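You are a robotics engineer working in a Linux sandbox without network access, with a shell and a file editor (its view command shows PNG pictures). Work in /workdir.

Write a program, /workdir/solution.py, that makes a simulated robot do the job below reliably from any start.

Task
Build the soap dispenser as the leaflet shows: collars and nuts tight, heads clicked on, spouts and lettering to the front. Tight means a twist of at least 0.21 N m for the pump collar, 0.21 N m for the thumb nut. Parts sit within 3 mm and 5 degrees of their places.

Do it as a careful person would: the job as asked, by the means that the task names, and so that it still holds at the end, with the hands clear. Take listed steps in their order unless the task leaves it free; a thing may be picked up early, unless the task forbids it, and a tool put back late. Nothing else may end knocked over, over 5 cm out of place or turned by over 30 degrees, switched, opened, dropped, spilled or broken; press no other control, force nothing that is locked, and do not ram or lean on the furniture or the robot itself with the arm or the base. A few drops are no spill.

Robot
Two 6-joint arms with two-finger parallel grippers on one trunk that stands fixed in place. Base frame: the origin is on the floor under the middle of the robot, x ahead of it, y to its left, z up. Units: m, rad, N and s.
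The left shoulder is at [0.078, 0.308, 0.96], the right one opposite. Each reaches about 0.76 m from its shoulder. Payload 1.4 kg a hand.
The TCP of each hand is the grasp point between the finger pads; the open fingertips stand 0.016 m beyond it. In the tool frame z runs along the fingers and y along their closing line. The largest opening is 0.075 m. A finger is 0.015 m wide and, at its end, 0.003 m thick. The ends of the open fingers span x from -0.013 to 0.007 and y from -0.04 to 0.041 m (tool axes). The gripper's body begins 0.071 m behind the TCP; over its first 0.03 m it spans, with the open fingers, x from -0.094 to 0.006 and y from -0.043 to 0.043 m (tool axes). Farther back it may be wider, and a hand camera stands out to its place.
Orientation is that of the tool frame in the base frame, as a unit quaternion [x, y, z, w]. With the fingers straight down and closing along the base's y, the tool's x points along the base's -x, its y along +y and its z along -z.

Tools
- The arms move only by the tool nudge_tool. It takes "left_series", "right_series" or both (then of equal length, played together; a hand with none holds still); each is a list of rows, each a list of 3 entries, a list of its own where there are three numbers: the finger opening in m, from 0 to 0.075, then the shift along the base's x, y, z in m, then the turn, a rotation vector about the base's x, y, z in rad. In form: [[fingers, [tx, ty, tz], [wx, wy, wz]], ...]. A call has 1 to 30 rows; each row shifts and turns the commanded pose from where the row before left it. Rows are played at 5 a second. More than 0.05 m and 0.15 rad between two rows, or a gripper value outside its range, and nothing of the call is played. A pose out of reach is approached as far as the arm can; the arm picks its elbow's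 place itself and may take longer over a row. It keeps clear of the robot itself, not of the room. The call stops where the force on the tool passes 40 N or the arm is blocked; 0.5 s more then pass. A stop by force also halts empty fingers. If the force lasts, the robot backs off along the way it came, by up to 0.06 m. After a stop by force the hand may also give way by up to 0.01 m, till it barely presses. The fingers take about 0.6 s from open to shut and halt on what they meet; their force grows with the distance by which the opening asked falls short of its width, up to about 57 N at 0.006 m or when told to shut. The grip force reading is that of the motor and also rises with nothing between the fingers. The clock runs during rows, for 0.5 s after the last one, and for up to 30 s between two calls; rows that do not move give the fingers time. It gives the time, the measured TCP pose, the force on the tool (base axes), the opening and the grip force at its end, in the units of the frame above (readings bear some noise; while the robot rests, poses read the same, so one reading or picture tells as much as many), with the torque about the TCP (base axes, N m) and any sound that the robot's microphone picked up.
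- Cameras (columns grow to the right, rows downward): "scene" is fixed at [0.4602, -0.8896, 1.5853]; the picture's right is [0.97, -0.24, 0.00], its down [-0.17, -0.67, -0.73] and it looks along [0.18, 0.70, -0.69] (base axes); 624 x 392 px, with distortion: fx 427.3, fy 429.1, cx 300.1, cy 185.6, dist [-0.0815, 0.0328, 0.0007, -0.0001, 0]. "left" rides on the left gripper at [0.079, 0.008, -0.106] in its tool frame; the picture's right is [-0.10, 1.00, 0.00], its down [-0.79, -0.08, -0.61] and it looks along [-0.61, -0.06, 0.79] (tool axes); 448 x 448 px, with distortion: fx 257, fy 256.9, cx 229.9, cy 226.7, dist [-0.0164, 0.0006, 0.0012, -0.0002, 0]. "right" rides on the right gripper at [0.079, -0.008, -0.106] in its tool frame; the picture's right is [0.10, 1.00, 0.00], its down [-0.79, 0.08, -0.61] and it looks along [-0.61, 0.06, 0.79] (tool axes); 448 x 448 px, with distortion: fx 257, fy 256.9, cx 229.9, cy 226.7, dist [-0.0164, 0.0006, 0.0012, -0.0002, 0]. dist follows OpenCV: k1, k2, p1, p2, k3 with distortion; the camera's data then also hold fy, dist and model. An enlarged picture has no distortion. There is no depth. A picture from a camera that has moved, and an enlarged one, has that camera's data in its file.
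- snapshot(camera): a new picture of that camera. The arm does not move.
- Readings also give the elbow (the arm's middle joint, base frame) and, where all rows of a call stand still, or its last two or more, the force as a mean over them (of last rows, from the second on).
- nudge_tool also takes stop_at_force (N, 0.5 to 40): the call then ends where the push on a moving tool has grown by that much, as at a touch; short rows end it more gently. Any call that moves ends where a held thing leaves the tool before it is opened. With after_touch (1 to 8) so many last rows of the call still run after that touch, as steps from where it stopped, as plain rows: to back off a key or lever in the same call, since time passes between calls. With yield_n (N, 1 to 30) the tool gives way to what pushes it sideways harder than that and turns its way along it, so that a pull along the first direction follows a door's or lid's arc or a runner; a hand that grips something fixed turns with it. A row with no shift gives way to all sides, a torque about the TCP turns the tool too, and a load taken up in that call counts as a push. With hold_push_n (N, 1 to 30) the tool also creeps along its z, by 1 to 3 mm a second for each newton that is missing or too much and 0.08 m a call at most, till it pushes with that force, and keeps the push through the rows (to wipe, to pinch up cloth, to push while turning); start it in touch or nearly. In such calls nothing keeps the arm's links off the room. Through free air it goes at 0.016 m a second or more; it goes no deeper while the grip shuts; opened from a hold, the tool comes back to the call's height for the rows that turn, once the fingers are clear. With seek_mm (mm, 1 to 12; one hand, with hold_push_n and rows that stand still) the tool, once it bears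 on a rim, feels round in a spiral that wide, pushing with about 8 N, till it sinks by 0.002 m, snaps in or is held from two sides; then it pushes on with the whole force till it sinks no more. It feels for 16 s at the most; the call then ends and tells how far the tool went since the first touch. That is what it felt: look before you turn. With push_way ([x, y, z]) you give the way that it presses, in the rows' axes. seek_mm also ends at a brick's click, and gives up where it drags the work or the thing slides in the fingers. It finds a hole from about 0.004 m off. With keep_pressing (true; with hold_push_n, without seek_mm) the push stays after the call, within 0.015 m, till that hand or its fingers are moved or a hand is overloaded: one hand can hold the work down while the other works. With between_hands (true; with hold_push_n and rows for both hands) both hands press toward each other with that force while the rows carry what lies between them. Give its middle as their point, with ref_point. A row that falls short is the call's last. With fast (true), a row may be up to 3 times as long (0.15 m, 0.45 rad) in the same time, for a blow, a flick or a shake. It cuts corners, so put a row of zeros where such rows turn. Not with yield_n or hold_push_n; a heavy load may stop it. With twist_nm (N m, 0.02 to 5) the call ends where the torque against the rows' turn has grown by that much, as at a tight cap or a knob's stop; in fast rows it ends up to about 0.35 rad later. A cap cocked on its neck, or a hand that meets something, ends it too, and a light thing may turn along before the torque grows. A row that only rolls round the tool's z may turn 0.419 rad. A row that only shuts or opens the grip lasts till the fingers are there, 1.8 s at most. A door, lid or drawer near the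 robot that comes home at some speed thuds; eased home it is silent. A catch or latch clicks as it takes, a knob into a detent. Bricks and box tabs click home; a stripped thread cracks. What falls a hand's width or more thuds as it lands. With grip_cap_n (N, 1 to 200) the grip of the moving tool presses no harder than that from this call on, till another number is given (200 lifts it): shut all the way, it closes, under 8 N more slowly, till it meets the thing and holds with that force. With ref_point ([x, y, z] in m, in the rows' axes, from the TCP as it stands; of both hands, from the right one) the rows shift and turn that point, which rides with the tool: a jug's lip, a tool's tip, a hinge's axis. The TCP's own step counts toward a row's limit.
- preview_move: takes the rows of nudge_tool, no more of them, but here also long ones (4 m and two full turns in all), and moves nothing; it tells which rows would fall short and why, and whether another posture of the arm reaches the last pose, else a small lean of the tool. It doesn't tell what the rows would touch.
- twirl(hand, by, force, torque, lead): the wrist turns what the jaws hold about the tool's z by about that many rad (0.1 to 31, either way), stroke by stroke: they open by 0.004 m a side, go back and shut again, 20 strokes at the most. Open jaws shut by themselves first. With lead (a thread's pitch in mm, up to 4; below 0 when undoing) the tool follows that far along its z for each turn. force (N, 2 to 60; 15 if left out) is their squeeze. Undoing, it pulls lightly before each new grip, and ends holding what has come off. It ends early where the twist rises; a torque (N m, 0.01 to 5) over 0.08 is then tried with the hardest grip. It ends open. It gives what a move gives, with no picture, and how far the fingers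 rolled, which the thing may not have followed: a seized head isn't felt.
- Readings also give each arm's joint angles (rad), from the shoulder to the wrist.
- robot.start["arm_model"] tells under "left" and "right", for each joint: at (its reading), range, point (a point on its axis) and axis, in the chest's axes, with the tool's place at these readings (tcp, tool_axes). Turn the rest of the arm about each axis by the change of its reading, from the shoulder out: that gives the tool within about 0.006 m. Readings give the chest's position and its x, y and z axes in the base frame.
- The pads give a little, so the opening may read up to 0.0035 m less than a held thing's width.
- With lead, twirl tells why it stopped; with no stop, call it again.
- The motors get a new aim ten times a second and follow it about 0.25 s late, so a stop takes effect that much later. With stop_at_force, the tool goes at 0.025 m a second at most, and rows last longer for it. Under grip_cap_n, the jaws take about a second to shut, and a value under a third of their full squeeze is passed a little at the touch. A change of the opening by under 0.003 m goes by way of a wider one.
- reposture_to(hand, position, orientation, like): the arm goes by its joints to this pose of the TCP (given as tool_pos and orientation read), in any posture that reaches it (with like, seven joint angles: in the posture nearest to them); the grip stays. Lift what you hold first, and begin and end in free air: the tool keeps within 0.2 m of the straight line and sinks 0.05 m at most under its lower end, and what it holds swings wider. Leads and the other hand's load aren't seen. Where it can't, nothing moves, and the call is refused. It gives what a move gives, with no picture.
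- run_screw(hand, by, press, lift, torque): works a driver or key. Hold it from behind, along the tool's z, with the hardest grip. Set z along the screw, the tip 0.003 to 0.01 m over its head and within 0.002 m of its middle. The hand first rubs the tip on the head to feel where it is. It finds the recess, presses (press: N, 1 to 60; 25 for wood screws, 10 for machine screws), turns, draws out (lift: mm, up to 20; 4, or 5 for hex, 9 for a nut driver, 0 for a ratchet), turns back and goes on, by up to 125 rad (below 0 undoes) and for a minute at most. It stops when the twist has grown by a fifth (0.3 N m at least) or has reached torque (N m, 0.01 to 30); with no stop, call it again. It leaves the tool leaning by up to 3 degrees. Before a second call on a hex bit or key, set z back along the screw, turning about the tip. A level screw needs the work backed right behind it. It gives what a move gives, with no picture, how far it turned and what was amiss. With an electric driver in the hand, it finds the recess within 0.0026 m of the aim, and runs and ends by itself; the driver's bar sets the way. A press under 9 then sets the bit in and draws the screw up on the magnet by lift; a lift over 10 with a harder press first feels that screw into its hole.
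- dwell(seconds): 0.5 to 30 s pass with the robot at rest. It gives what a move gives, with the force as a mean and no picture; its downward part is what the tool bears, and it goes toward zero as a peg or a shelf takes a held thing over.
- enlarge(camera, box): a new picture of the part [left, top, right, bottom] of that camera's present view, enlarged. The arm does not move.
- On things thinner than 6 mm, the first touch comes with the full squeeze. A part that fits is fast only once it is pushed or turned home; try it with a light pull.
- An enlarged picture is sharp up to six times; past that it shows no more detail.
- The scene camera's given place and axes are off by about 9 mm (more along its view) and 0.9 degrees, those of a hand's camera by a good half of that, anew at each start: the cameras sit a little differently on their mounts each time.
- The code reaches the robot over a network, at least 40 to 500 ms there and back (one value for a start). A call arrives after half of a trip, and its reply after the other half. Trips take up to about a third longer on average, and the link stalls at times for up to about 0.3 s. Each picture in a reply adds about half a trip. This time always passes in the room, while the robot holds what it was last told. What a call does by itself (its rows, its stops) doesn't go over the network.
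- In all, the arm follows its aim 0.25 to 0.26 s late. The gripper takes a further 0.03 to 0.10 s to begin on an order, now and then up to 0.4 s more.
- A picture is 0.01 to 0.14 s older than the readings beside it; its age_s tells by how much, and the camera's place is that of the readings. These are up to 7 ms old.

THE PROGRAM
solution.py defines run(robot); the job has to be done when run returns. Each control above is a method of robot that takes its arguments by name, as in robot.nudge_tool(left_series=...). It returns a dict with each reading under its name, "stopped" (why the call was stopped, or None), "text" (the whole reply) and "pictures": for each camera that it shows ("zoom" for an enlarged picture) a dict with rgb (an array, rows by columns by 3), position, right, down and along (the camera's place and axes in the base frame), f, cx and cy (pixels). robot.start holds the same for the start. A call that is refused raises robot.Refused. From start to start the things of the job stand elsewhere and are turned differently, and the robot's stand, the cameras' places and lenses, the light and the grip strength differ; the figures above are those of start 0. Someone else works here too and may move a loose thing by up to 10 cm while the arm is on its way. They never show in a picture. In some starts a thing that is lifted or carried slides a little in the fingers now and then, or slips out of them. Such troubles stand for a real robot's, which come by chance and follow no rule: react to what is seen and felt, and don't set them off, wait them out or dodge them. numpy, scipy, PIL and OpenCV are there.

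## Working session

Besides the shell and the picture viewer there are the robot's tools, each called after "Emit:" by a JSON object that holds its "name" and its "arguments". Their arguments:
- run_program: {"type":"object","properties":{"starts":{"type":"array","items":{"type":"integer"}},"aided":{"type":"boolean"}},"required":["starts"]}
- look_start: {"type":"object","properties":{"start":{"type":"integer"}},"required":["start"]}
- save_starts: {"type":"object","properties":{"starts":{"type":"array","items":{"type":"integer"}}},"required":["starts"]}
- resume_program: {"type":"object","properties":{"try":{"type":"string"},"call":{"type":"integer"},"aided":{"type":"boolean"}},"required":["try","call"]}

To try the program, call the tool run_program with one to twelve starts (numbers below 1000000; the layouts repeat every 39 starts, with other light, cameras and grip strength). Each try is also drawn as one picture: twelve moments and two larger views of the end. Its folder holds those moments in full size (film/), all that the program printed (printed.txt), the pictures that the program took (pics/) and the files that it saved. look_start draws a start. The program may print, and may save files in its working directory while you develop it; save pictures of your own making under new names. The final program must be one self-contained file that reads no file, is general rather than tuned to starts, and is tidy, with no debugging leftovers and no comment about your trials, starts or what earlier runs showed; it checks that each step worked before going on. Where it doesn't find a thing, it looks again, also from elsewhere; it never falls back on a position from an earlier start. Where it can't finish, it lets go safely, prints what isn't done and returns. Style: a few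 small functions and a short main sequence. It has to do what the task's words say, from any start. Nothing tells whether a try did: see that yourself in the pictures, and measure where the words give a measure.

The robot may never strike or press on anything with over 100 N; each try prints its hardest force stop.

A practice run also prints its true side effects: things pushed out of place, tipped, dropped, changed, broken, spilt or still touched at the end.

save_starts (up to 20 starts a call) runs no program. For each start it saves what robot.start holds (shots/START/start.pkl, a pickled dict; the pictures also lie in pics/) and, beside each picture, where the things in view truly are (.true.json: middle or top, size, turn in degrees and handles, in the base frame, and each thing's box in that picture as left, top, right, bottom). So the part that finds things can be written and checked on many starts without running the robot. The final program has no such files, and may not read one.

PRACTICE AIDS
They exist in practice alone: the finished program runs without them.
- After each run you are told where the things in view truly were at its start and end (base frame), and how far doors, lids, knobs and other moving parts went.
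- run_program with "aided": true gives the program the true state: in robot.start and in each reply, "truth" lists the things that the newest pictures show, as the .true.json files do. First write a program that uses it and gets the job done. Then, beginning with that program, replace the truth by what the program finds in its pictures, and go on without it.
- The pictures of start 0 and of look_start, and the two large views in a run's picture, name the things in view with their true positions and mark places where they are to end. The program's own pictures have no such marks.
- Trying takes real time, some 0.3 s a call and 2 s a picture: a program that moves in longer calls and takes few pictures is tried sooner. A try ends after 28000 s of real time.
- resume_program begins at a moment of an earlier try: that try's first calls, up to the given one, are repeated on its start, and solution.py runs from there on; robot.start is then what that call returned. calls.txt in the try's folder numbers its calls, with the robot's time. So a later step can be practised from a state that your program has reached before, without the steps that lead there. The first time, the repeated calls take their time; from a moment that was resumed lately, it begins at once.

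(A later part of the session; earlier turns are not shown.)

```bash
cd /workdir; cat src/g_plan.py src/h_hand.py src/i_screw.py
```

```text
# ---------------------------------------------------------------- choosing grips and stopovers

def pitch_of(tools):
    return np.arctan2(-tools[..., Z, X], -tools[..., Z, Z])


def backed_off(tools, distance):
    """Tool poses drawn back and up from what the open fingers are around."""
    out = tools.copy()
    out[..., :3, 3] += distance * unit(UP - tools[..., :3, Z])
    return out


def pose_costs(arm, tools, *also):
    """How awkward tool poses are for an arm that must also reach some others; infinite if it cannot."""
    slack = np.min([arm.slack(poses) for poses in (tools, *also)], 0)
    tilt = ((pitch_of(tools) - 20 * DEG) / (35 * DEG)) ** 2 + (tools[..., Z, Y] / .4) ** 2
    roll = (solve_joints(arm.base, tools)[..., 5] / 1.8) ** 2
    return np.where(slack > .03, (.12 / (abs(slack) + .03)) ** 2 + tilt + roll, np.inf)


def crowding(tools, opening, bodies):
    """A cost for how near the open hand comes to these bodies; infinite if it touches them."""
    room = np.array([clearance(hand_balls(opening), tools, [body], .01) for body in bodies])
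    return np.where(room.min(0) > 0, ((1 - room / .01) ** 2).sum(0), np.inf)


def grip_costs(cell, thing, poses, rise):
    """The cost of holding a thing in each of these poses (rows) with each arm and grip (columns)."""
    tools, widths, extras = map(np.array, zip(*thing.shape.grips))
    tools, bodies = poses[:, None] @ tools, obstacles(cell, thing)
    costs = np.stack([pose_costs(arm, tools, shift(rise * UP) @ tools, backed_off(tools, .06)) for arm in cell.arms], 1)
    lowest = (tools[..., Z, :3] @ BODY_BALLS[:, :3].T - BODY_BALLS[:, 3]).min(-1) * MM + tools[..., Z, 3]
    costs += np.where(lowest > TABLE, extras, np.inf)[:, None]
    for width in np.unique(widths):
        rows, columns = np.nonzero(np.isfinite(costs).any(1) & (widths == width))
        costs[rows, :, columns] += crowding(tools[rows, columns], width + .012, bodies)[:, None]
    return costs.reshape(len(poses), -1)


def free_places(cell, thing, least_y=-1, count=5):
    """Poses in which a thing could rest on open, level ground, all ways round."""
    grid = np.array(list(itertools.product(np.arange(-.2, .12, .02), np.arange(.1, .98, .02), [0])))
    places = apply(cell.mats[1].pose(), grid[grid[:, Y] > least_y])
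    reach = np.ptp(thing.shape.points, axis=0).max() / 2
    floors = np.array([cell.floor(places + step) for step in circle(reach, 0, count=8)])
    places[:, Z] = TABLE + MAT * (floors[0] >= 0)
    spots = np.array([shift(place + .024 * UP) for place in places])
    bodies = [body for body in obstacles(cell, thing) if body[0] is not cell.room]
    room = clearance(np.array([[0, 0, .1, 0]]), spots, [(cell.room, cell.mats[1].pose())], .12)
    for shape, pose in bodies:
        points = apply(pose, shape.cloud)
        points = points[points[:, Z] > TABLE + MAT + .003]
        if len(points):
            room = np.minimum(room, np.linalg.norm(places[:, None, :2] - points[:, :2], axis=2).min(1))
    far = np.min([np.linalg.norm((places - arm.base)[:, :2], axis=1) for arm in cell.arms], 0)
    scores = np.where((np.ptp(floors, axis=0) == 0) & (room > reach + .012), 1 + room - 2 * (far - .38) ** 2, -1)
    return np.array([shift(places[k]) @ turn(Z, yaw) @ rest for k in peaks(scores, places, .07, count)
                     for yaw in np.arange(0, 360, 20) * DEG for rest in thing.shape.rests]).reshape(-1, 4, 4)


def plan_move(cell, thing, goals, rise):
    """The arm and grip for the first move towards one of the goal poses, where it ends, and whether that is the goal."""
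    start = grip_costs(cell, thing, thing.pose()[None], lift_out(thing))[0]
    ends, onward = goals, grip_costs(cell, thing, goals, rise)
    if (start + onward).min() > 6 and len(stops := free_places(cell, thing)):
        ends, resting = np.r_[goals, stops], grip_costs(cell, thing, stops, .02)
        for _ in range(3):
            onward = np.r_[onward[:len(goals)], resting + 3 + (resting + onward.min(0)).min(1)[:, None]]
    end, option = np.unravel_index((start + onward).argmin(), onward.shape)
    if not np.isfinite(start[option] + onward[end, option]):
        raise Trouble(f'no grip brings the {thing.name} to its place')
    side, grip = divmod(option, len(thing.shape.grips))
    return cell.arms[side], thing.shape.grips[grip], ends[end], end < len(goals)


def lift_out(thing):
    """How far a thing must rise straight up to come free of what it sits in."""
    return .128 if thing.parent and thing.name.startswith('insert') else .022


# ---------------------------------------------------------------- picking up and putting down

class Seat(collections.namedtuple('Seat', 'parent local entry clear mouth rest lead')):
    """Where a part belongs, how far above that it meets the tight fit and is clear of all, and how high that fit lies."""

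    def pose(self):
        return self.parent.pose() @ self.local

    def height(self, thing):
        return (inv(self.pose()) @ thing.pose())[Z, 3]


CLOSE = np.array([.5 * MM, .5 * MM, 1.5 * MM, 1.2 * DEG, 1.2 * DEG, .8 * DEG])
IN_HAND = np.array([1.5 * MM, .4 * MM, 1.5 * MM, 1 * DEG, 2.5 * DEG, 1 * DEG])


def see(cell, arm, thing, spread):
    for more in 0, doubt(4, 2, 4, 4):
        thing.loosen(spread + more)
        if cell.look(arm, thing)[0]:
            return
    raise Lost(thing)


def reach_around(cell, arm, thing, grip):
    """Brings the open fingers around a thing, looking at it on the way."""
    target = lambda distance: backed_off(thing.pose() @ grip.tool, distance)
    above = min(apply(thing.pose(), thing.shape.points)[:, Z].max() - target(0)[Z, 3], .04)
    roomy = lambda extra: clearance(hand_balls(grip.width + extra), target(.004)[None], obstacles(cell, thing)) > .003
    take_turn(cell, arm)
    arm.opening = min(grip.width + next(filter(roomy, (.026, .018)), .012), WIDEST)
    go(cell, arm, target(above + .04))
    see(cell, arm, thing, doubt(3, .2, .2, 3))
    arm.slide(target(above + .015), target(.002))
    see(cell, arm, thing, doubt(1, .2, .2, 1))
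    arm.trim(target(0), PINCH, CLOSE * [2, 2, 1, 2, 2, 2])


def pick(cell, arm, thing, grip):
    rise = lift_out(thing)
    reach_around(cell, arm, thing, grip)
    arm.grip(0)
    if not -.005 < arm.width - grip.width < .003:
        let_go(cell, arm, grip.width)
        raise Lost(thing)
    thing.put(arm, inv(grip.tool), IN_HAND, PINCH)
    arm.held = thing
    arm.slide(shift(rise * UP) @ arm.pose())
    check_hold(cell, arm)


def check_hold(cell, arm):
    """Measures how the held thing sits in the fingers, which may have changed."""
    for spread in .4, 4:
        arm.held.loosen(spread * IN_HAND * [1, .1, 1, .1, 1, .1], PINCH)
        if cell.look(arm, arm.held)[0]:
            return
    raise Lost(arm.held)


def let_go(cell, arm, width, away=.06):
    arm.relax(width + .012)
    arm.held = None
    take_turn(cell, arm)
    arm.slide(backed_off(arm.pose(), away))


def set_down(cell, arm, pose):
    """Stands or lays the held thing on the table."""
    thing = arm.held
    target = lambda height: shift(height * UP) @ pose @ inv(thing.local)
    go(cell, arm, target(.025))
    check_hold(cell, arm)
    arm.slide(target(.004), pace=.15)
    arm.sink(.02, 2)
    thing.put(None, shift(*(thing.pose() - pose)[:2, 3], 0) @ pose, doubt(2, 1, 1, 2))
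    let_go(cell, arm, arm.width + .01)
    see(cell, arm, thing, doubt(4, .2, .2, 4))


def post_observer(cell, arm, points):
    """Brings the other camera to where it sees these points across this one's line of sight; gives all viewers."""
    other, middle, bodies = cell.other(arm), points.mean(0), obstacles(cell, arm.held) + arm.bodies()
    sight = unit(middle - arm.camera.pose()[:3, 3])

    def drawback(eye):
        hidden = [shape.hides(apply(inv(pose), points), apply(inv(pose), eye), 0) for shape, pose in bodies]
        return 16 * np.any(hidden, 0).mean() + 12 * (unit(middle - eye) @ sight) ** 2

    pose = vantage(cell, other, middle, .29, -20 * other.side, 20, .04, drawback)
    if pose is None:
        return [arm]
    go(cell, other, pose)
    return [other, arm]


def around_mouth(thing, seat, reach):
    """Points of a part that is about to go into its seat, within reach of the rim."""
    points = apply(seat.pose() @ shift((seat.entry + .003) * UP), thing.shape.cloud)
    return points[abs(points[:, Z] - seat.pose()[Z, 3] - seat.mouth) < reach]


def watch_seat(cell, viewers, thing, seat, wide=False):
    """Measures a part and the things around its seat, in one picture for each viewer."""
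    points = around_mouth(thing, seat, .09)
    near = [other for other in cell.known(thing, *cell.mats) if other.parent not in (None, *cell.mats)
            and other.shape.distance(apply(inv(other.pose()), points)).min() < .03]
    things = list(dict.fromkeys([cell.bracket] * wide + [seat.parent, *near, thing]))
    points = np.concatenate([points, *(apply(each.pose(), each.shape.points) for each in (cell.bracket, thing) * wide)])
    cell.bracket.loosen(doubt(.5, .05, .05, .2))
    spots = [points]
    if thing is cell.bar and not wide:
        spots = [apply(seat.pose(), [(0, y * MM, z) for z in (-.02, .035)]) for y in POSTS]
    seen = [dict(zip(things, cell.look(arm, *things, at=spot, margin=.025))) for arm in viewers for spot in spots]
    return any(each[thing] and sum(each.values()) > 1 for each in seen)


def enter(cell, arm, seat, depth, force=4):
    """Lines the held part up over its seat and eases it in by depth; tries around that place if it meets the rim."""
    thing = arm.held
    target = lambda height, aside=(0, 0): seat.pose() @ shift(*aside, height) @ inv(thing.local)
    tip = lambda: apply(thing.local, (seat.mouth - seat.entry) * UP)
    close = CLOSE * ([1, 1, 1, .5, .5, .3] if thing is cell.bar else 1)
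    go(cell, arm, target(seat.clear + .018))
    check_hold(cell, arm)
    viewers = post_observer(cell, arm, around_mouth(thing, seat, .018)[::2])
    watch_seat(cell, viewers, thing, seat, wide=True)
    if seat.clear > seat.entry:
        arm.trim(target(seat.clear + .008), thing.local[:3, 3], 3 * CLOSE)
    for aside in np.r_[np.zeros((2, 3)), circle(1.2 * MM, 0, count=6), circle(2.4 * MM, 0, count=9)][:, :2]:
        arm.slide(target(seat.entry + .008, aside), pace=.2)
        for count in range(6):
            watch_seat(cell, viewers[-1:] if count % 3 and thing is not cell.bar else viewers, thing, seat)
            if seat.height(thing) < seat.entry + .0015:
                arm.slide(target(seat.entry + .008, aside), pace=.2)
            if arm.trim(target(seat.entry, aside), tip(), close * (1 + count / 5) * [1, 1, 1.5, 1, 1, 1], .004):
                break
        if arm.sink(seat.height(thing) - seat.entry + depth, force):
            return viewers
        cell.bracket.loosen(doubt(1.5, .05, .05, .5))
        watch_seat(cell, viewers, thing, seat)
        if seat.height(thing) < seat.entry - depth / 2:
            return viewers
    raise Trouble(f'the {thing.name} does not go into its seat')


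def push_home(cell, arm, seat, viewers):
    """Sinks the held part as far into its seat as it slides, and lets go of it there."""
    thing = arm.held
    for force in 2, 5, 8:
        if seat.height(thing) > seat.rest + .004:
            arm.slide(seat.pose() @ shift(seat.rest * UP) @ inv(thing.local), pace=.12)
        arm.sink(seat.height(thing) - seat.rest + .005, force)
        cell.bracket.loosen(doubt(1, .05, .05, .3))
        thing.loosen(IN_HAND * [.5, .1, .5, .1, .5, .1], PINCH)
        watch_seat(cell, viewers, thing, seat)
        if seat.height(thing) < seat.rest + .002:
            break
    else:
        raise Trouble(f'the {thing.name} sticks {seat.height(thing) / MM:.0f} mm above its seat')
    thing.put(seat.parent, seat.local @ shift(seat.height(thing) * bool(seat.rest) * UP), doubt(.5, .8, .6, 1))
    let_go(cell, arm, arm.width + .002)
    watch_seat(cell, [arm], thing, seat)


def bring(cell, thing, seat):
    """Picks a part up with a grip that suits its seat, by way of stopovers if need be; gives the arm that holds it."""
    for _ in range(5):
        arm, grip, end, final = plan_move(cell, thing, seat.pose() @ thing.shape.turns, seat.clear + .018)
        pick(cell, arm, thing, grip)
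        if final:
            thing.local = thing.local @ inv(end) @ seat.pose()
            return arm
        set_down(cell, arm, end)
    raise Trouble(f'cannot bring the {thing.name} to its seat')


def seats(cell):
    """Every part with its seat, in the leaflet's order."""
    def on(parent, x, y, z, entry, clear=0, mouth=0, rest=0, lead=0):
        return Seat(parent, shift(x * MM, y * MM, z * MM), *np.array([entry, clear or entry, mouth or entry, rest, lead]) * MM)

    plan = {plate: on(cell.bracket, -34, y, 15, 11) for plate, y in zip(cell.plates[::-1], sorted(ROWS.values()))}
    plan |= {refill: on(cell.bracket, 0, y, 5, 21) for refill, y in zip(cell.refills[::-1], sorted(ROWS.values()))}
    plan |= {insert: on(refill, 0, 0, 11.5, 35.5, 112.5, 112.5) for insert, refill in zip(cell.inserts, cell.refills)}
    plan |= {collar: on(refill, 0, 0, 111.5, 15, 39, rest=9.5, lead=3) for collar, refill in zip(cell.collars, cell.refills)}
    plan[cell.bar] = on(cell.bracket, 0, 0, 113.8, 22.2, 41)
    plan |= {nut: on(cell.bracket, 0, y, 121.8, 14.2, rest=9, lead=1.25) for nut, y in zip(cell.nuts, POSTS)}
    return plan | {head: on(insert, 0, 0, 130.8, 8.2) for head, insert in zip(cell.heads, cell.inserts)}


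# ---------------------------------------------------------------- threads and catches

LIGHT_GRIP = 10     # N; it slips before a thread can suffer
TIGHT = .4          # N m beyond the joints' friction


def stroke_poses(cell, arm, thing, pitch):
    """The tool poses, clockwise about a round part's axis, through which a hand can turn it."""
    grip = thing.shape.grips[0]
    point = apply(thing.pose() @ grip.tool, PINCH)
    yaws = np.arctan2(*(point - arm.base)[1::-1]) + np.arange(100, -101, -10) * DEG
    tools = np.array([hand_at(point, yaw, pitch) @ shift(-PINCH) for yaw in yaws])
    free = (arm.slack(tools) > .1) & (clearance(hand_balls(grip.width + .014), tools, obstacles(cell, thing)) > -.003)
    return tools[11 - np.cumprod(free[10::-1]).sum():10 + np.cumprod(free[10:]).sum()]


def stroke(arm, tools, drop, press, pace):
    """Turns what the fingers hold through these poses, pressing on it as it drops."""
    tools = np.array([shift(-depth * UP) for depth in np.linspace(0, drop, len(tools))]) @ tools
    arm.follow(solve_joints(arm.base, tools[1:]), pace, lead=arm.pushing(-press * UP), fast=pace > 1)


def gauge(cell, arm, thing, seat, height, spread=.7):
    """Measures how high a part sits on its thread, given about how high it should."""
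    for more in 1, 4:
        thing.put(seat.parent, seat.local @ shift(height * UP), doubt(.15 * more, spread * more, .3 * more ** 2))
        cell.bracket.loosen(doubt(1, .05, .05, .3) * more)
        if watch_seat(cell, [arm], thing, seat):
            return seat.height(thing)
    raise Lost(thing)


def tighten(arm, thing, friction):
    """Turns a part on in small steps with the hardest grip; tells whether that took the twist of a tight one."""
    arm.grip(0)
    step = shift(centre(thing)) @ turn(Z, -3 * DEG) @ shift(-centre(thing))
    for count in range(18):
        arm.send([solve_joints(arm.base, step @ arm.command)] * 2)
        if arm.twist > friction + TIGHT or (count > 4 and arm.twist < friction + .08):
            break
    return arm.twist > friction + TIGHT


def screw_down(cell, thing, seat):
    """Runs a part down its thread stroke by stroke and tightens it."""
    arm, pitch = max(itertools.product(cell.arms, np.array([15, 22, 30, 38]) * DEG),
                     key=lambda way: len(stroke_poses(cell, way[0], thing, way[1])) - 15 * way[1])
    tools, width, heights = stroke_poses(cell, arm, thing, pitch), thing.shape.grips[0].width, [seat.height(thing)]
    if len(tools) < 4:
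        raise Trouble(f'no hand can turn the {thing.name}')
    reach_around(cell, arm, thing, Grip(inv(thing.pose()) @ tools[0], width, 0))
    drop, twists, tight = seat.lead * (len(tools) - 1) / 36, [.1], False
    for _ in range(int(heights[0] / drop * 1.5) + 12):
        arm.grip(0, LIGHT_GRIP)
        stroke(arm, tools, min(drop, heights[-1]), 1.5, 1.5)
        twists.append(arm.twist)
        arm.relax(width + .014)
        thing.local = seat.local @ shift(max(heights[-1] - drop, 0) * UP)
        tools = stroke_poses(cell, arm, thing, pitch)
        if heights[-1] - drop < .7 * MM or (len(heights) > 4 and heights[-5] - heights[-1] < drop):
            arm.sweep(tools[:len(tools) // 2 - 3:-1], pace=2, fast=True)
            tight = tighten(arm, thing, np.clip(np.median(twists), .08, .25))
            arm.relax(width + .014)
            tools = tools[:len(tools) // 2]
        if not tight:
            arm.sweep(tools[::-1], pace=2.2, fast=True)
        heights.append(gauge(cell, arm, thing, seat, max(heights[-1] - drop, 0)))
        if tight:
            break
        tools = stroke_poses(cell, arm, thing, pitch)
        arm.trim(tools[0], PINCH, CLOSE * [5, 5, 1.6, 3, 3, 5], tries=3)
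    arm.slide(backed_off(arm.pose(), .06))
    if not tight or heights[-1] > .002:
        raise Trouble(f'the {thing.name} is not tight, {heights[-1] / MM:.0f} mm above its seat')
```

```bash
cd /workdir; cat src/j_clear.py; cat dev/m5.py dev/build.py dev/wrap.py dev/tr2.py dev/lg.sh dev/show.py dev/ed.py
```

```text
# ---------------------------------------------------------------- bringing the bracket within reach of both hands

TRAIL = .26     # a bracket dragged by one post trails like a cart with wheels this far behind it


def best_spot(cell):
    """Where the bracket is best built on (x, y, yaw): between the mats, near the table's edge, facing the robot."""
    x, y, _ = cell.mats[1].pose()[:3, 3]
    return np.array([max(x - .205, .39), np.clip(-.02, y + .275, y + .31), 0])


def misplacement(spots, best):
    """Below 1 where the bracket stands well enough."""
    off = spots - best
    off[..., 2] = wrap(off[..., 2])
    return abs(off / [.055, .045, 18 * DEG]).max(-1)


def spot_of(thing):
    return np.r_[thing.pose()[:2, 3], heading(thing.pose())]


def dragged(spots, post, way, length):
    """Where the bracket ends if a post is drawn along a line, at the angle way to the line from the other post."""
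    outward = spots[..., 2] + np.sign(post) * np.pi / 2
    left = 2 * np.arctan(np.tan(way / 2) * np.exp(-length / TRAIL))
    place = (spots[..., 0] + 1j * spots[..., 1] + abs(post) * np.exp(1j * outward)
             + np.exp(1j * (outward + way)) * (length - abs(post) * np.exp(-1j * left)))
    return np.stack([place.real, place.imag, spots[..., 2] + way - left], -1)


def floor_plan(cell):
    """A function that tells how much room the bracket has at spots."""
    grid = np.moveaxis(np.mgrid[.1:.9:.004, -.5:.5:.004, :1], 0, -1)[:, :, 0] + UP * (TABLE + .004)
    room = np.min([thing.shape.distance(apply(inv(thing.pose()), grid)) for thing in cell.known(cell.bracket)], 0)
    local = apply(inv(cell.mats[1].pose()), grid)
    room = np.min([room, cell.room.distance(local + .1 * UP), local[..., X] + .31], 0)
    rim = np.add.outer([-.043, .031], 1j * np.linspace(-.137, .137, 8)).ravel()

    def room_at(spots):
        points = spots[..., :1] + 1j * spots[..., 1:2] + rim * np.exp(1j * spots[..., 2:])
        cells = (np.stack([points.real, points.imag], -1) - grid[0, 0, :2]) / .004 + .5
        rows, columns = np.moveaxis(np.clip(cells.astype(int), 0, np.array(room.shape) - 1), -1, 0)
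        return room[rows, columns].min(-1)
    return room_at


def plan_drags(cell, first_drags):
    """Of the first drags (post, way, length) that a hand can make, the one that starts the shortest series."""
    room_at, best, spots, firsts, costs = floor_plan(cell), best_spot(cell), spot_of(cell.bracket)[None], None, np.zeros(1)
    drags = np.array(np.meshgrid(np.array(POSTS) * MM, np.arange(-120, 121, 15) * DEG, np.arange(.02, .17, .02), indexing='ij'))
    margin = min(room_at(spots)[0] - .004, .008)
    for _ in range(9):
        ends = dragged(spots[:, None, None, None], *drags)
        post = ends[..., :2] + drags[0, ..., None] * np.stack([-np.sin(ends[..., 2]), np.cos(ends[..., 2])], -1)
        reach = np.min([np.linalg.norm(post - arm.base[:2], axis=-1) for arm in cell.arms], 0)
        room = np.minimum.accumulate(room_at(ends), -1)
        free = (room > margin) & (np.maximum.accumulate(reach, -1) < .68)
        parents, *which = np.nonzero(free if firsts is not None else free & first_drags(drags, ends[0], free[0]))
        if not len(parents):
            break
        spots, made = ends[(parents, *which)], drags[(slice(None), *which)].T
        firsts = made if firsts is None else firsts[parents]
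        costs = costs[parents] + np.maximum(.025 - room[(parents, *which)], 0) * 15 + abs(made[:, 1]) ** 4 / 100
        off = misplacement(spots, best)
        if off.min() < .6:
            return firsts[np.where(off < .6, costs + off, np.inf).argmin()]
        order = np.argsort(costs + abs(wrap(spots[:, 2])) / .6 + np.linalg.norm(spots[:, :2] - best[:2], axis=1) / .12)
        kept = order[np.sort(np.unique((spots[order] // [.015, .015, .1]) @ [1, 1e3, 1e6], return_index=True)[1])[:250]]
        spots, firsts, costs = spots[kept], firsts[kept], costs[kept]
    raise Trouble('there is no room to turn the bracket round')


def post_shift(bracket, post, way, length):
    return length * (bracket.pose() @ turn(Z, np.sign(post) * np.pi / 2 + way))[:3, X]


def drag_costs(cell, drags):
    """The cost of each drag (rows) with each arm and grip (columns)."""
    bracket = cell.bracket
    tools, start = np.array([grip.tool for grip in bracket.shape.grips]), bracket.pose()
    costs = grip_costs(cell, bracket, np.array([start] + [shift(post_shift(bracket, *drag)) @ start for drag in drags]), 0)
    costs = costs[0] + costs[1:]
    for row, drag, (x, y, yaw) in zip(costs, drags, dragged(spot_of(bracket), *drags.T)):
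        end = inv(shift(x, y, TABLE) @ turn(Z, yaw)) @ shift(post_shift(bracket, *drag)) @ start
        fits = (tools[:, Y, 3] * drag[0] > 0) & (clearance(hand_balls(.024), end @ tools, [(bracket.shape, np.eye(4))]) > 0)
        row[~np.tile(fits, 2)] = np.inf
    return costs


def drag(cell, post, way, length):
    bracket = cell.bracket
    side, index = divmod(drag_costs(cell, np.array([[post, way, length]])).argmin(), len(bracket.shape.grips))
    arm, grip = cell.arms[side], bracket.shape.grips[index]
    reach_around(cell, arm, bracket, grip)
    arm.grip(0, 20)
    start, step, pull = arm.pose(), post_shift(bracket, post, way, length), 3 + 3 * abs(np.cos(way))
    for _ in range(4):
        arm.slide(shift(step) @ start, pace=.25, lead=arm.pushing(pull * unit(step)))
        short = length - unit(step) @ (arm.pose() - start)[:3, 3]
        if short < .008:
            break
        pull = min(pull + short / .008, 11)
    x, y, yaw = dragged(spot_of(bracket), post, way, length - short)
    bracket.put(None, shift(x, y, TABLE) @ turn(Z, yaw), doubt(5, .5, .2, 7), apply(arm.pose(), PINCH))
    let_go(cell, arm, grip.width + .012, .1)
    view_from(cell, arm, centre(bracket), .33, 0, 20)
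    see(cell, arm, bracket, doubt(2, .2, .1, 1))


def park(cell, thing):
    """Stands a thing beside the left mat, out of the way."""
    final = False
    while not final:
        places = free_places(cell, thing, .55)
        arm, grip, end, final = plan_move(cell, thing, places[places[:, Z, Z] > .9], .02)
        pick(cell, arm, thing, grip)
        set_down(cell, arm, end)


def make_room(cell):
    """Clears the refills from around the bracket and drags it to where both hands can work on it."""
    bracket, placed = cell.bracket, lambda: misplacement(spot_of(cell.bracket), best_spot(cell)) < 1
    for refill in sorted(cell.refills, key=lambda refill: -centre(refill)[Y]):
        near = bracket.shape.distance(apply(inv(bracket.pose()), centre(refill))) < .13
        if apply(inv(cell.mats[1].pose()), centre(refill))[Y] < .49 and (near or not placed()):
            park(cell, refill)

    def first_drags(drags, ends, free):
        free = free.copy()
        free[free] = drag_costs(cell, drags[:, free].T).min(1) < 25
        return free

    for _ in range(14):
        if placed():
            return
        drag(cell, *plan_drags(cell, first_drags))
    raise Trouble('the bracket does not come round')
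def click_on(cell,arm,seat,viewers):
    thing=arm.held
    for force in 2,4,6,9,12,16,20,25,30:
        for k in range(2):
            a=arm.pose()@shift(PINCH); lead=arm.sag+arm.pushing(-force*UP); lead[1]+=arm.dead_band(arm.q)[1]
            r=arm.send([arm.q+lead]*2); say('  press',force,fmt6(gap(a,arm.pose()@shift(PINCH))),ft(arm))
        thing.loosen(IN_HAND*[.5,.1,.5,.1,.5,.1],PINCH); seat.parent.loosen(doubt(.05,1,0,0)); watch_seat(cell,viewers[:1],thing,seat); say(truth_of(seat.parent))
        if 'click' in str(DEV['log'][-14:]): break
    thing.put(seat.parent,seat.local,doubt(.3,2,.6,2)); let_go(cell,arm,arm.width+.002); watch_seat(cell,viewers,thing,seat)
def assemble(cell,thing,seat):
    arm=bring(cell,thing,seat); checkpoint(cell,'held '+thing.name)
    viewers=enter(cell,arm,seat,.003 if seat.lead or thing in cell.heads else .005)
    if seat.lead: push_home(cell,arm,seat,viewers); screw_down(cell,thing,seat)
    elif thing in cell.heads: click_on(cell,arm,seat,viewers)
    else: push_home(cell,arm,seat,viewers)
    checkpoint(cell,thing.name)
def dev_main(cell,state):
    if not state: survey(cell); checkpoint(cell,'survey')
    yaw=spot_of(cell.bracket)[2]/DEG; say('SPOT',spot_of(cell.bracket)*[1e3,1e3,1/DEG],best_spot(cell)*1e3)
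    make_room(cell); checkpoint(cell,'room'); plan=seats(cell)
    if abs(cell.mats[1].pose()[0,3]-.645)<.025: things=[cell.bar,cell.nuts[0]]
    elif abs(yaw)>100: things=[]
    else:
        k=int(np.argmin([np.linalg.norm(centre(r)-cell.left.base)+abs(r.pose()[Z,Z]-1) for r in cell.refills])); things=[cell.refills[k],cell.inserts[k],cell.collars[k],cell.heads[k]]
    for thing in things: assemble(cell,thing,plan[thing])
_drag=drag
def drag(cell,*a):
    want=dragged(spot_of(cell.bracket),*a); say('DRAG',np.array(a)*[1e3,1/DEG,1e3]); _drag(cell,*a); say('DRAGGED',spot_of(cell.bracket)*[1e3,1e3,1/DEG],'wanted',want*[1e3,1e3,1/DEG])
_slide=Arm.slide
def slide(s,*p,**k):
    _slide(s,*p,**k)
    if 'lead' in k: say('  pull miss',fmt6(gap(s.pose(),p[-1])),ft(s))
Arm.slide=slide
import sys,glob,zlib,base64
# build.py main.py [checkpoint]  -> dev solution ;  build.py final
src=''.join(open(f).read() for f in sorted(glob.glob('/workdir/src/[a-z]_*.py')))
if sys.argv[1]!='final':
    st=base64.b85encode(zlib.compress(open(sys.argv[2],'rb').read())).decode() if len(sys.argv)>2 else ''
    src+=open('/workdir/dev/wrap.py').read()+open('/workdir/dev/tr2.py').read()+open(sys.argv[1]).read()+'\nSTATE = %r\n'%st
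compile(src,'solution.py','exec'); open('/workdir/solution.py','w').write(src); print(src.count('\n'),'lines')


# ================================================================ development wrapper
import pickle, time, os, traceback, zlib, base64, io
np.set_printoptions(precision=1, suppress=True, linewidth=220)
DEV = dict(t=0., n=0, pic=0, fits=[], truth={}, log=[], t0=time.time())
def say(*a):
    DEV['log'].append('%6.1f c%d ' % (DEV['t'], DEV['n']) + ' '.join(str(x) for x in a))
    with open('log.txt', 'a') as f: f.write(DEV['log'][-1] + '\n')
class Spy:
    def __init__(s, robot): s.r, s.start, s.Refused = robot, robot.start, robot.Refused
    def __getattr__(s, name):
        def call(**k):
            r = getattr(s.r, name)(**k); DEV['n'] += 1; DEV['t'] = r.get('time', DEV['t']); DEV['last'] = r
            if r.get('pictures'): DEV['pic'] = DEV['n']; DEV['picture'] = r['pictures'].get('zoom'); DEV['now'] = r.get('truth', [])
            if r.get('stopped'): say('STOPPED', r['stopped'])
            for line in r['text'].split('\n'):
                if line.split(':')[0].split('_')[0] not in ('time', 'left', 'right', 'chest position', 'chest axes') and name != 'enlarge' and line.strip() and 'joints allow' not in line: say('   >', line[:260])
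            return r
        return call
def fmt(T): return '(%.1f %.1f %.1f | %.1f %.1f %.1f)' % (*T[:3, 3] * 1e3, *log6(T)[3:] / DEG)
def fmt6(d): return '(%.2f %.2f %.2f | %.2f %.2f %.2f)' % (*d[:3] * 1e3, *d[3:] / DEG)
def overlay(view, shape, T, good=True):
    if not hasattr(view, 'dbg'): view.dbg = np.clip(255 * (view.smooth[..., ::-1] / 255) ** .75, 0, 255).astype(np.uint8); view.no = DEV['pic']
    o = Outline(view, shape, T, 3)
    if len(o.points):
        for u, w in zip(o.project(T)[0], o.match(T, 1.2)[1]):
            x, y = np.round(u).astype(int); view.dbg[y, x] = ((0, 255, 0) if w > .15 else (255, 0, 255)) if good else (0, 0, 255)
    cv2.imwrite('v%04d.jpg' % view.no, view.dbg[::-1, ::-1], [cv2.IMWRITE_JPEG_QUALITY, 88, cv2.IMWRITE_JPEG_SAMPLING_FACTOR, cv2.IMWRITE_JPEG_SAMPLING_FACTOR_444] if hasattr(cv2, 'IMWRITE_JPEG_SAMPLING_FACTOR') else [])
_best_fit = best_fit
def best_fit(view, shape, expected, cov, count=3):
    DEV['fit'] = f = _best_fit(view, shape, expected, cov, count); DEV['exp'] = expected, cov; return f
def tell(f): return 'none' if f is None else 'sc %.2f tint %.2f n %d sur %.1f' % (f.score, f.tint, f.count, f.surprise)
def truth_miss(thing):
    c = centre(thing); key = thing.name.split()[-1 if thing.name[-1].isalpha() else 0]
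    ts = [t for t in DEV.get('now', []) if key in t['name']]
    if not ts: return ''
    t = min(ts, key=lambda t: np.linalg.norm(c - t['centre'])); return 'truth %s tilt %s' % ((c - t['centre']) * 1e3, t['tilt'])
_measure = Cell.measure
def measure(s, view, arm, thing):
    DEV['fit'] = None; t = time.process_time(); good = _measure(s, view, arm, thing); f = DEV['fit']; e, cov = DEV['exp']
    overlay(view, thing.shape, f.pose if f and f.score else e, good)
    DEV['fits'].append(dict(pic=view.no, name=thing.name, exp=e, cov=cov, pose=f and f.pose, good=good, screens=[(DEV['names'].get(id(a)), b, c) for a, b, c in view.screens[:-4] + [view.screens[-2], view.screens[-1]]], widths=[s.other(arm).width, arm.width]))
    say(' fit', arm.name[0], thing.name, 'OK' if good else 'BAD', tell(f), 'moved', fmt6(log6(inv(e) @ s.belief.expect(arm.camera, thing)[0])), truth_miss(thing), '%.1fs' % (time.process_time() - t))
    return good
Cell.measure = measure
_discover = Cell.discover
def discover(s, view, arm, thing, *a, **k):
    t = time.process_time(); f = _discover(s, view, arm, thing, *a, **k)
    if f: s.hang_screens(view, arm, thing); overlay(view, thing.shape, f.pose)
    say(' discover', arm.name[0], thing.name, tell(f), fmt(arm.camera.pose() @ f.pose) if f else '', truth_miss(thing) if f else '', '%.1fs' % (time.process_time() - t)); return f
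Cell.discover = discover
_fingers = Cell.measure_fingers
def measure_fingers(s, arm):
    good = _fingers(s, arm); say(' fingers', arm.name, good, tell(DEV['fit']), fmt6(gap(arm.mount, arm.camera.local))); return good
Cell.measure_fingers = measure_fingers
_send = Arm.send
def send(s, *a, **k):
    r = _send(s, *a, **k); DEV.setdefault('moves', []).append(dict(n=DEV['n'], arm=s.name, q=s.q, lag=solve_joints(s.base, s.command) - s.q, sag=s.sag, way=s.way, width=s.width, squeeze=s.squeeze, force=r[s.name + '_force'], torque=r[s.name + '_ft_torque'], held=s.held and s.held.name)); return r
Arm.send = send
def checkpoint(cell, tag, **extra):
    state = dict(cov=cell.belief.cov, members=[], extra=extra, call=DEV['n'], tag=tag)
    ms = cell.belief.members
    for m in ms:
        state['members'].append({k: (('member', ms.index(v)) if isinstance(v, (Thing, Arm)) else v) for k, v in vars(m).items() if k not in ('robot', 'belief', 'shape', 'lens', 'slot') and type(v).__name__ not in ('Seat', 'Grip')})
    state['lens'] = [{k: (None if k == 'rgb' else v) for k, v in a.lens.items()} for a in cell.arms]
    pickle.dump(state, open('cp_%04d.pkl' % DEV['n'], 'wb')); say('CHECKPOINT', tag)
def restore(robot, blob):
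    state = pickle.loads(zlib.decompress(base64.b85decode(blob))); robot.start = dict(robot.start, pictures={n: dict(l, rgb=np.ones((448, 448, 3))) for n, l in zip(('left', 'right'), state['lens'])})
    cell = Cell(robot); cell.belief.cov = state['cov']; ms = cell.belief.members; DEV['n'] = state['call']
    for m, d in zip(ms, state['members']):
        for k, v in d.items(): setattr(m, k, ms[v[1]] if isinstance(v, tuple) and v[0] == 'member' else v)
    return cell, state
def traced(name, show=lambda *a, **k: ''):
    f = globals()[name]
    def g(*a, **k):
        say(name, *[x.name for x in a if hasattr(x, 'name')], show(*a, **k))
        try: return f(*a, **k)
        except Trouble as e:
            if not hasattr(e, 'told'): e.told = 1; say('TROUBLE in', name, e)
            raise
    globals()[name] = g
def run(robot):
    robot = Spy(robot); cell = None
    try:
        cell, state = restore(robot, STATE) if STATE else (Cell(robot), None)
        DEV['names'] = {id(m.shape): m.name for m in cell.belief.members if getattr(m, 'shape', None)}
        dev_main(cell, state)
    except Exception:
        say(traceback.format_exc()); print(traceback.format_exc()[-300:])
    finally:
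        pickle.dump(DEV['fits'], open('fits.pkl', 'wb'))
        pickle.dump(DEV.get('moves'), open('moves.pkl', 'wb'))
        if cell: checkpoint(cell, 'end')
        print('t %.0f calls %d real %.0f' % (DEV['t'], DEV['n'], time.time() - DEV['t0']))
for n in('calibrate','take_stock','comb','pick','set_down','enter','push_home','post_observer','let_go','start_thread','screw_down','click_on','drag','clear_gap'):
    if n in globals(): traced(n)
def truth_of(thing):
    key=thing.name.split()[-1 if thing.name[-1].isalpha() else 0]; c=centre(thing)
    ts=[t for t in DEV.get('now',[]) if key in t['name']]
    if not ts: return ''
    t=min(ts,key=lambda t:np.linalg.norm(c-t['centre'])); return 'true %s yaw %d tilt %d'%(np.array(t['centre'])*1e3,t['yaw'],t['tilt'])
def ft(arm): return 'F %s T %s'%(DEV['last'].get(arm.name+'_force'),DEV['last'].get(arm.name+'_ft_torque'))
_plan=plan_move
def plan_move(cell,thing,goals,rise,*x,**k):
    t=time.process_time(); a,g,e,f=r=_plan(cell,thing,goals,rise,*x,**k); T=thing.pose()@g.tool; E=e@g.tool
    d=lambda T:'yaw %.0f pitch %.0f slack %.2f'%(heading(T@turn(Z,np.pi/2))/DEG-90,pitch_of(T)/DEG,a.slack(T))
    say('plan',thing.name,a.name,'w%.0f'%(g.width*1e3),'z%.0f'%(apply(g.tool,PINCH)[2]*1e3),d(T),'->',d(E),'final' if f else fmt(e),'%.1fs'%(time.process_time()-t)); return r
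_trim=Arm.trim
def trim(s,target,tip,allowed,above=0,**k):
    n=DEV['n']; m0=s.miss(target,tip,above)[0]; ok=_trim(s,target,tip,allowed,above,**k); say('  trim',DEV['n']-n,fmt6(m0),'' if ok else '-> '+fmt6(s.miss(target,tip,above)[0])); return ok
Arm.trim=trim
_sink=Arm.sink
def sink(s,d,f,*x,**k):
    n=DEV['n']; a=s.pose()@shift(PINCH); ok=_sink(s,d,f,*x,**k); say('  sink %.1f'%(d*1e3),f,ok,DEV['n']-n,'moved',fmt6(gap(a,s.pose()@shift(PINCH))),ft(s)); return ok
Arm.sink=sink
_grip=Arm.grip
def grip(s,*a,**k):
    _grip(s,*a,**k); say('  grip %.1f -> %.1f %.0fN'%(s.opening*1e3,s.width*1e3,s.squeeze))
Arm.grip=grip
_watch=watch_seat
def watch_seat(cell,arm,thing,seat,**k):
    ok=_watch(cell,arm,thing,seat,**k); c=cell.belief.expect(seat.parent,thing)[1]; say('  SEAT',thing.name,ok,fmt(inv(seat.pose())@thing.pose()),'sd',np.sqrt(np.diag(c))[:3]*1e3,truth_of(thing)); return ok
_stroke=stroke
def stroke(arm,tools,drop,*a):
    _stroke(arm,tools,drop,*a); say('  stroke',arm.name,len(tools),'miss',fmt6(gap(arm.pose()@shift(PINCH),shift(-drop*UP)@tools[-1]@shift(PINCH))),ft(arm))
_tighten=tighten
def tighten(arm,thing,f):
    n=DEV['n']; a=arm.pose()@shift(PINCH); ok=_tighten(arm,thing,f); say('  TIGHTEN',ok,f,DEV['n']-n,fmt6(gap(a,arm.pose()@shift(PINCH))),ft(arm))
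    if ok and DEV.get('strip'): DEV['strip'](arm,thing)
    return ok
#!/bin/bash
# lg.sh run from to [grep -v pattern]
awk -v a=$2 -v b=$3 '{c=substr($2,2)+0; if($2 ~ /^c[0-9]+$/){keep=(c>=a&&c<=b)} if(keep){$1="";print}}' /workdir/runs/$1/log.txt | sed -E 's/ tilt [0-9.]+//; s/ [0-9.]+s$//; s/ +/ /g; s/^ //' | grep -vE "${4:-^$}" | cut -c1-${5:-160}
# show.py cols run call call ... [run call ...] : raw pictures (upright), v<call> for overlays
exec(open('/workdir/dev/lib.py').read())
ims=[]
for a in sys.argv[2:]:
    if '_' in a: run=a; continue
    im=cv2.imread(f'/workdir/runs/{run}/v{int(a[1:]):04d}.jpg') if a[0]=='v' else np.clip(255*(pic(run,int(a))['rgb'][::-1,::-1,::-1]/255)**.75,0,255).astype(np.uint8)
    im=im.copy(); cv2.putText(im,run[4:]+' '+a,(3,12),0,.4,(0,255,255),1); ims.append(im)
sheet(ims,int(sys.argv[1]))
def sub(p,*pairs):
    p=p if p[0]=='/' else '/workdir/src/'+p; s=open(p).read()
    for a,b in zip(pairs[::2],pairs[1::2]):
        if isinstance(a,tuple): i=s.index(a[0]); a=s[i:s.index(a[1],i) if a[1] else None]
        assert s.count(a)==1,(s.count(a),a); s=s.replace(a,b)
    open(p,'w').write(s)
```

```bash
cd /workdir; grep -n -E "enter|TROUBLE|CHECKPOINT" runs/020_start10/log.txt | cut -c1-140; ls runs/020_start10 | head -20; cat dev/lib.py
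```

```text
85: 185.9 c85 CHECKPOINT survey
87: 185.9 c85 CHECKPOINT room
95: 200.8 c95 CHECKPOINT held green refill
96: 200.8 c95 enter left 
131: 246.4 c129 CHECKPOINT green refill
139: 262.7 c138 CHECKPOINT held insert 1
140: 262.7 c138 enter right 
174: 303.8 c169 CHECKPOINT insert 1
182: 321.8 c182 CHECKPOINT held collar 1
183: 321.8 c182 enter right 
842:1159.9 c946 TROUBLE in enter the collar 1 does not go into its seat
851:    viewers=enter(cell,arm,seat,.003 if seat.lead or thing in cell.heads else .005)
855:  File "solution.py", line 1562, in enter
859:1159.9 c946 CHECKPOINT end
calls.txt
cp_0085.pkl
cp_0095.pkl
cp_0129.pkl
cp_0138.pkl
cp_0169.pkl
cp_0182.pkl
cp_0946.pkl
film
film.png
fits.pkl
log.txt
moves.pkl
pics
printed.txt
solution.py
v0008.jpg
v0010.jpg
v0012.jpg
v0014.jpg
import pickle,glob,time,sys,os
_src=os.environ.get('SRC','abc')
for _f in sorted(glob.glob('/workdir/src/[%s]_*.py'%_src)): exec(compile(open(_f).read(),_f,'exec'),globals())
np.set_printoptions(precision=2,suppress=True,linewidth=200)
def draw(view,items,scale=1,gain=1.3,flip=True):
    im=cv2.resize(np.clip(view.smooth[...,::-1]*float(gain),0,255).astype(np.uint8),None,fx=scale,fy=scale,interpolation=cv2.INTER_CUBIC)
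    for shape,T in items:
        o=Outline(view,shape,T,3 if scale==1 else 2)
        if len(o.points):
            for u,w in zip(o.project(T)[0],o.match(T,1.2)[1]):
                x,y=np.round((u+.5)*scale-.5).astype(int); im[y:y+scale,x:x+scale]=(0,255,0) if w>.15 else (255,0,255)
    return im[::-1,::-1].copy() if flip else im
def sheet(ims,cols,name='/workdir/dev/v.png'):
    ims=list(ims); h=max(i.shape[0] for i in ims); w=max(i.shape[1] for i in ims)
    ims=[cv2.copyMakeBorder(i,0,h-i.shape[0],0,w-i.shape[1],0) for i in ims]
    while len(ims)%cols: ims.append(ims[0]*0)
    cv2.imwrite(name,np.vstack([np.hstack(ims[k:k+cols]) for k in range(0,len(ims),cols)]))
def bundle(par,sd,make,obs,sigs=(4,3,2,2,1.5,1.2,1.2,1.2),quiet=False):
    """make(dims)->dict of shapes; par: dims (scalars) and poses (arrays); obs: (view, shape name, fn(par)->T, pose names, screens fn)"""
    par={k:np.array(v,float) for k,v in par.items()}; p0={k:v.copy() for k,v in par.items()}; idx={}; n=0
    for k in sd: idx[k]=n; n+=par[k].size
    W=np.concatenate([np.ones(par[k].size)/np.ravel(sd[k])**2 for k in sd]); flat=lambda p:np.concatenate([p[k].ravel() for k in sd])
    dims=[k for k in sd if par[k].ndim==0]
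    for sig in sigs:
        H=np.diag(W); g=-W*(flat(par)-flat(p0)); sc=[]; S=make(par); S2={k:make({**par,k:par[k]+.01}) for k in dims}
        for v,name,fn,names,scr in obs:
            T=fn(par); v.screens=scr(par,S) if scr else []; o=Outline(v,S[name],T,3)
            if len(o.points)<5: continue
            U,N,_=o.project(T); d,w,Jp=o.match(T,sig); sc.append(w.mean()); cols=[]; J=[]; P=o.points
            for nm in names:
                if nm in sd:
                    for i in range(par[nm].size):
                        q=dict(par); q[nm]=par[nm].copy(); q[nm].flat[i]+=1e-6; J.append(Jp@log6(inv(T)@fn(q))/1e-6); cols.append(idx[nm]+i)
            for k in dims:
                if abs(S2[k][name].points-S[name].points).max()>0:
                    o.bind(S2[k][name]); J.append(((v.pixels(apply(T,o.points))-U)*N).sum(1)/.01); cols.append(idx[k])
            J=np.array(J).T; w=w/sig**2/2; H[np.ix_(cols,cols)]+=J.T@(J*w[:,None]); g[cols]+=J.T@(w*d)
        x=np.linalg.solve(H,g)
        for k in sd: par[k]=par[k]+x[idx[k]:idx[k]+par[k].size].reshape(par[k].shape)
    e=np.sqrt(np.diag(np.linalg.inv(H)))
    if not quiet: print('score %.2f'%np.mean(sc),' '.join('%s=%.2f(%.2f)'%(k,par[k],e[idx[k]]) for k in dims))
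    return par
def picfile(run,call):
    run=run if '/' in run else '/workdir/runs/'+run
    calls=[int(l.split()[0]) for l in open(run+'/calls.txt') if 'enlarge' in l]; fs=sorted(glob.glob(run+'/pics/*_zoom.png'),key=lambda f:int(f.split('/')[-1].split('_')[0]))
    return fs[len(fs)-len(calls)+calls.index(call)]
def pic(run,call):
    import json; f=picfile(run,call); d=json.load(open(f[:-3]+'json')); d['rgb']=cv2.imread(f)[...,::-1].copy(); return d
def fmt(T): return '(%.1f %.1f %.1f | %.1f %.1f %.1f)' % (*T[:3, 3] * 1e3, *log6(T)[3:] / DEG)
def shape_of(n):
    w=n.split()
    if w[-1]=='plate': return plate_shape(w[0])
    if w[-1]=='refill': return refill_shape(w[0])
    return {'bracket':bracket_shape,'insert':insert_shape,'collar':collar_shape,'lock':bar_shape,'nut':nut_shape,'head':head_shape,'left':left_mat_shape,'right':right_mat_shape}[w[0]]()
import functools; shape_of=functools.lru_cache(None)(shape_of)
def load_fits(run): return pickle.load(open(f'/workdir/runs/{run}/fits.pkl','rb'))
def screens_of(f): return [(shape_of(n),T,m) for n,T,m in f['screens'][:-2] if n]+[(hand_shape(round(w/MM)),T,m) for w,(n,T,m) in zip(f['widths'],f['screens'][-2:])]
```

```bash
cd /workdir; bash dev/lg.sh 020_start10 130 275 "fit " 170
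```

```text
c135 trim 1 (-0.15 1.20 -1.71 | -0.06 -0.18 0.92) -> (0.46 -0.23 1.03 | -0.21 -0.53 0.65)
c136 grip 0.0 -> 11.7 54N
c138 CHECKPOINT held insert 1
c138 enter right
c140 post_observer right
c143 SEAT insert 1 True (0.2 -0.1 126.9 | -0.7 0.6 0.5) sd [0.4 0.5 0.5] true [431. -12. 963.] yaw -55
c145 trim 2 (-0.24 0.14 -6.35 | 0.51 -0.75 -0.52) -> (0.37 0.68 -3.27 | 0.61 -0.84 -0.47)
c148 SEAT insert 1 True (0.2 -2.3 42.2 | -0.6 0.2 0.4) sd [0.4 0.5 0.3] true [430. -15. 879.] yaw -55
c151 trim 3 (0.78 2.26 -2.72 | 1.01 -1.05 -0.42) -> (-0.23 0.48 0.80 | 0.37 -0.79 0.04)
c152 SEAT insert 1 True (0.2 0.2 39.6 | -0.1 0.5 0.2) sd [0.4 0.5 0.4] true [430. -13. 876.] yaw -56
c152 trim 0 (-0.36 0.31 -0.07 | 0.25 -0.90 -0.22)
c156 sink 9.1 4 True 4 moved (-0.57 -1.05 -10.54 | -0.89 1.02 -0.09) F [-3.7, -2.6, 0.2] T [0.0, -0.04, -0.04]
c156 push_home right
c162 sink 5.4 2 False 5 moved (1.32 -0.77 -0.59 | 0.08 -0.08 -0.11) F [-4.3, -2.3, 5.4] T [-0.02, 0.01, 0.0]
c164 SEAT insert 1 True (1.6 0.7 0.5 | 0.1 0.0 -0.3) sd [1.3 2.1 0.3] true [431. -13. 837.] yaw -56
c164 let_go right
c166 grip 25.7 -> 25.7 0N
c169 SEAT insert 1 True (0.1 -0.0 0.2 | -0.1 0.2 0.0) sd [0.5 0.5 0.6] true [430. -14. 836.] yaw -56
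c169 CHECKPOINT insert 1
c169 plan collar 1 right w31 z11 yaw -15 pitch 30 slack 1.26 -> yaw 44 pitch 30 slack 1.00 final
c169 pick right collar 1
c179 trim 6 (6.94 -3.72 -10.58 | -0.79 -0.80 -1.33) -> (-2.70 -2.04 -8.48 | -0.79 1.49 -1.50)
c180 grip 0.0 -> 28.5 54N
c182 CHECKPOINT held collar 1
c182 enter right
c184 post_observer right
c187 SEAT collar 1 True (1.7 2.0 55.9 | 0.1 -0.0 0.0) sd [0.5 0.9 0.7] true [436. -7. 924.] yaw -28
c188 trim 1 (-2.23 -1.44 -8.86 | -0.06 0.05 -0.04) -> (1.43 1.33 -3.70 | 0.79 -1.07 -0.08)
c191 SEAT collar 1 False (-0.3 -0.9 30.0 | 0.6 -0.1 -0.1) sd [0.5 0.9 0.7] true [434. -8. 898.] yaw -28
c197 trim 6 (2.12 2.06 -11.01 | 0.61 -1.26 0.09) -> (-0.02 -1.07 -5.40 | 0.09 -0.32 -0.07)
c198 SEAT collar 1 False (0.2 -0.3 23.2 | 0.7 -0.2 -0.1) sd [0.5 0.9 0.7] true [436. -6. 892.] yaw -28
c204 trim 6 (0.87 1.08 -4.16 | 0.05 -0.49 0.10) -> (0.00 -0.51 -4.41 | -0.21 -0.13 0.03)
c205 SEAT collar 1 False (0.1 -0.6 22.1 | 0.8 -0.3 0.4) sd [0.5 0.9 0.7] true [438. -4. 893.] yaw -28
c210 trim 5 (0.89 1.24 -3.06 | -0.16 -0.23 -0.43) -> (0.58 0.19 -2.77 | -0.19 0.11 -0.46)
c212 SEAT collar 1 False (0.6 0.3 21.3 | 0.8 -0.6 0.7) sd [0.5 0.9 0.7] true [439. -3. 893.] yaw -28
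c212 trim 0 (0.10 0.50 -2.32 | -0.14 0.17 -0.68)
c220 sink 9.3 4 False 8 moved (-0.79 0.23 -1.48 | -0.26 0.14 0.13) F [-3.7, -2.5, 7.6] T [0.03, -0.04, -0.01]
c222 SEAT collar 1 False (0.8 0.7 20.5 | 0.8 -0.6 0.9) sd [0.5 0.9 0.7] true [439. -3. 893.] yaw -28
c225 SEAT collar 1 False (1.5 0.1 23.7 | 0.2 -0.1 0.0) sd [0.5 0.9 0.7] true [438. -4. 894.] yaw -29
c231 trim 6 (-0.54 1.10 -4.71 | 0.51 -0.75 -0.00) -> (-0.13 -0.23 -3.32 | 0.27 -0.63 0.20)
c232 SEAT collar 1 False (1.1 -0.2 21.2 | 0.2 0.2 0.0) sd [0.5 0.9 0.7] true [438. -4. 893.] yaw -29
c237 trim 5 (-0.26 1.10 -2.21 | 0.19 -0.80 -0.04) -> (-0.04 0.48 -2.30 | 0.01 -0.78 -0.09)
c238 SEAT collar 1 False (1.1 0.3 21.2 | 0.5 0.4 0.3) sd [0.5 0.9 0.7] true [438. -3. 893.] yaw -29
c238 trim 0 (-0.41 0.53 -2.19 | -0.12 -0.82 -0.25)
c246 sink 9.2 4 False 8 moved (-1.08 0.35 -1.65 | -0.35 0.09 0.23) F [-5.1, -3.9, 7.3] T [0.04, -0.06, -0.03]
c248 SEAT collar 1 False (1.1 0.7 20.6 | 0.6 0.2 0.3) sd [0.5 0.9 0.6] true [438. -3. 892.] yaw -29
c251 SEAT collar 1 False (1.9 -0.1 26.9 | 0.2 -0.5 -0.1) sd [0.5 0.9 0.7] true [439. -4. 897.] yaw -29
c257 trim 6 (0.54 1.28 -7.89 | 0.82 -0.68 0.14) -> (-0.03 0.26 -3.52 | 0.45 -0.35 0.05)
c258 SEAT collar 1 False (1.1 -0.5 21.6 | 0.2 -0.2 0.1) sd [0.5 0.9 0.7] true [439. -3. 893.] yaw -29
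c264 trim 6 (0.99 1.02 -2.63 | 0.34 -0.44 -0.05) -> (0.34 0.77 -2.45 | 0.37 -0.19 -0.02)
c265 SEAT collar 1 False (1.3 -0.0 21.3 | 0.3 -0.3 0.2) sd [0.5 0.9 0.7] true [440. -3. 893.] yaw -29
c265 trim 0 (0.58 0.62 -2.32 | 0.25 -0.25 -0.18)
c273 sink 9.3 4 False 8 moved (-1.11 0.09 -1.93 | -0.34 0.14 0.12) F [-5.3, -4.3, 6.6] T [0.04, -0.07, 0.01]
c275 SEAT collar 1 False (1.3 0.2 20.6 | 0.2 -0.4 0.1) sd [0.5 0.9 0.6] true [440. -3. 893.] yaw -29
```

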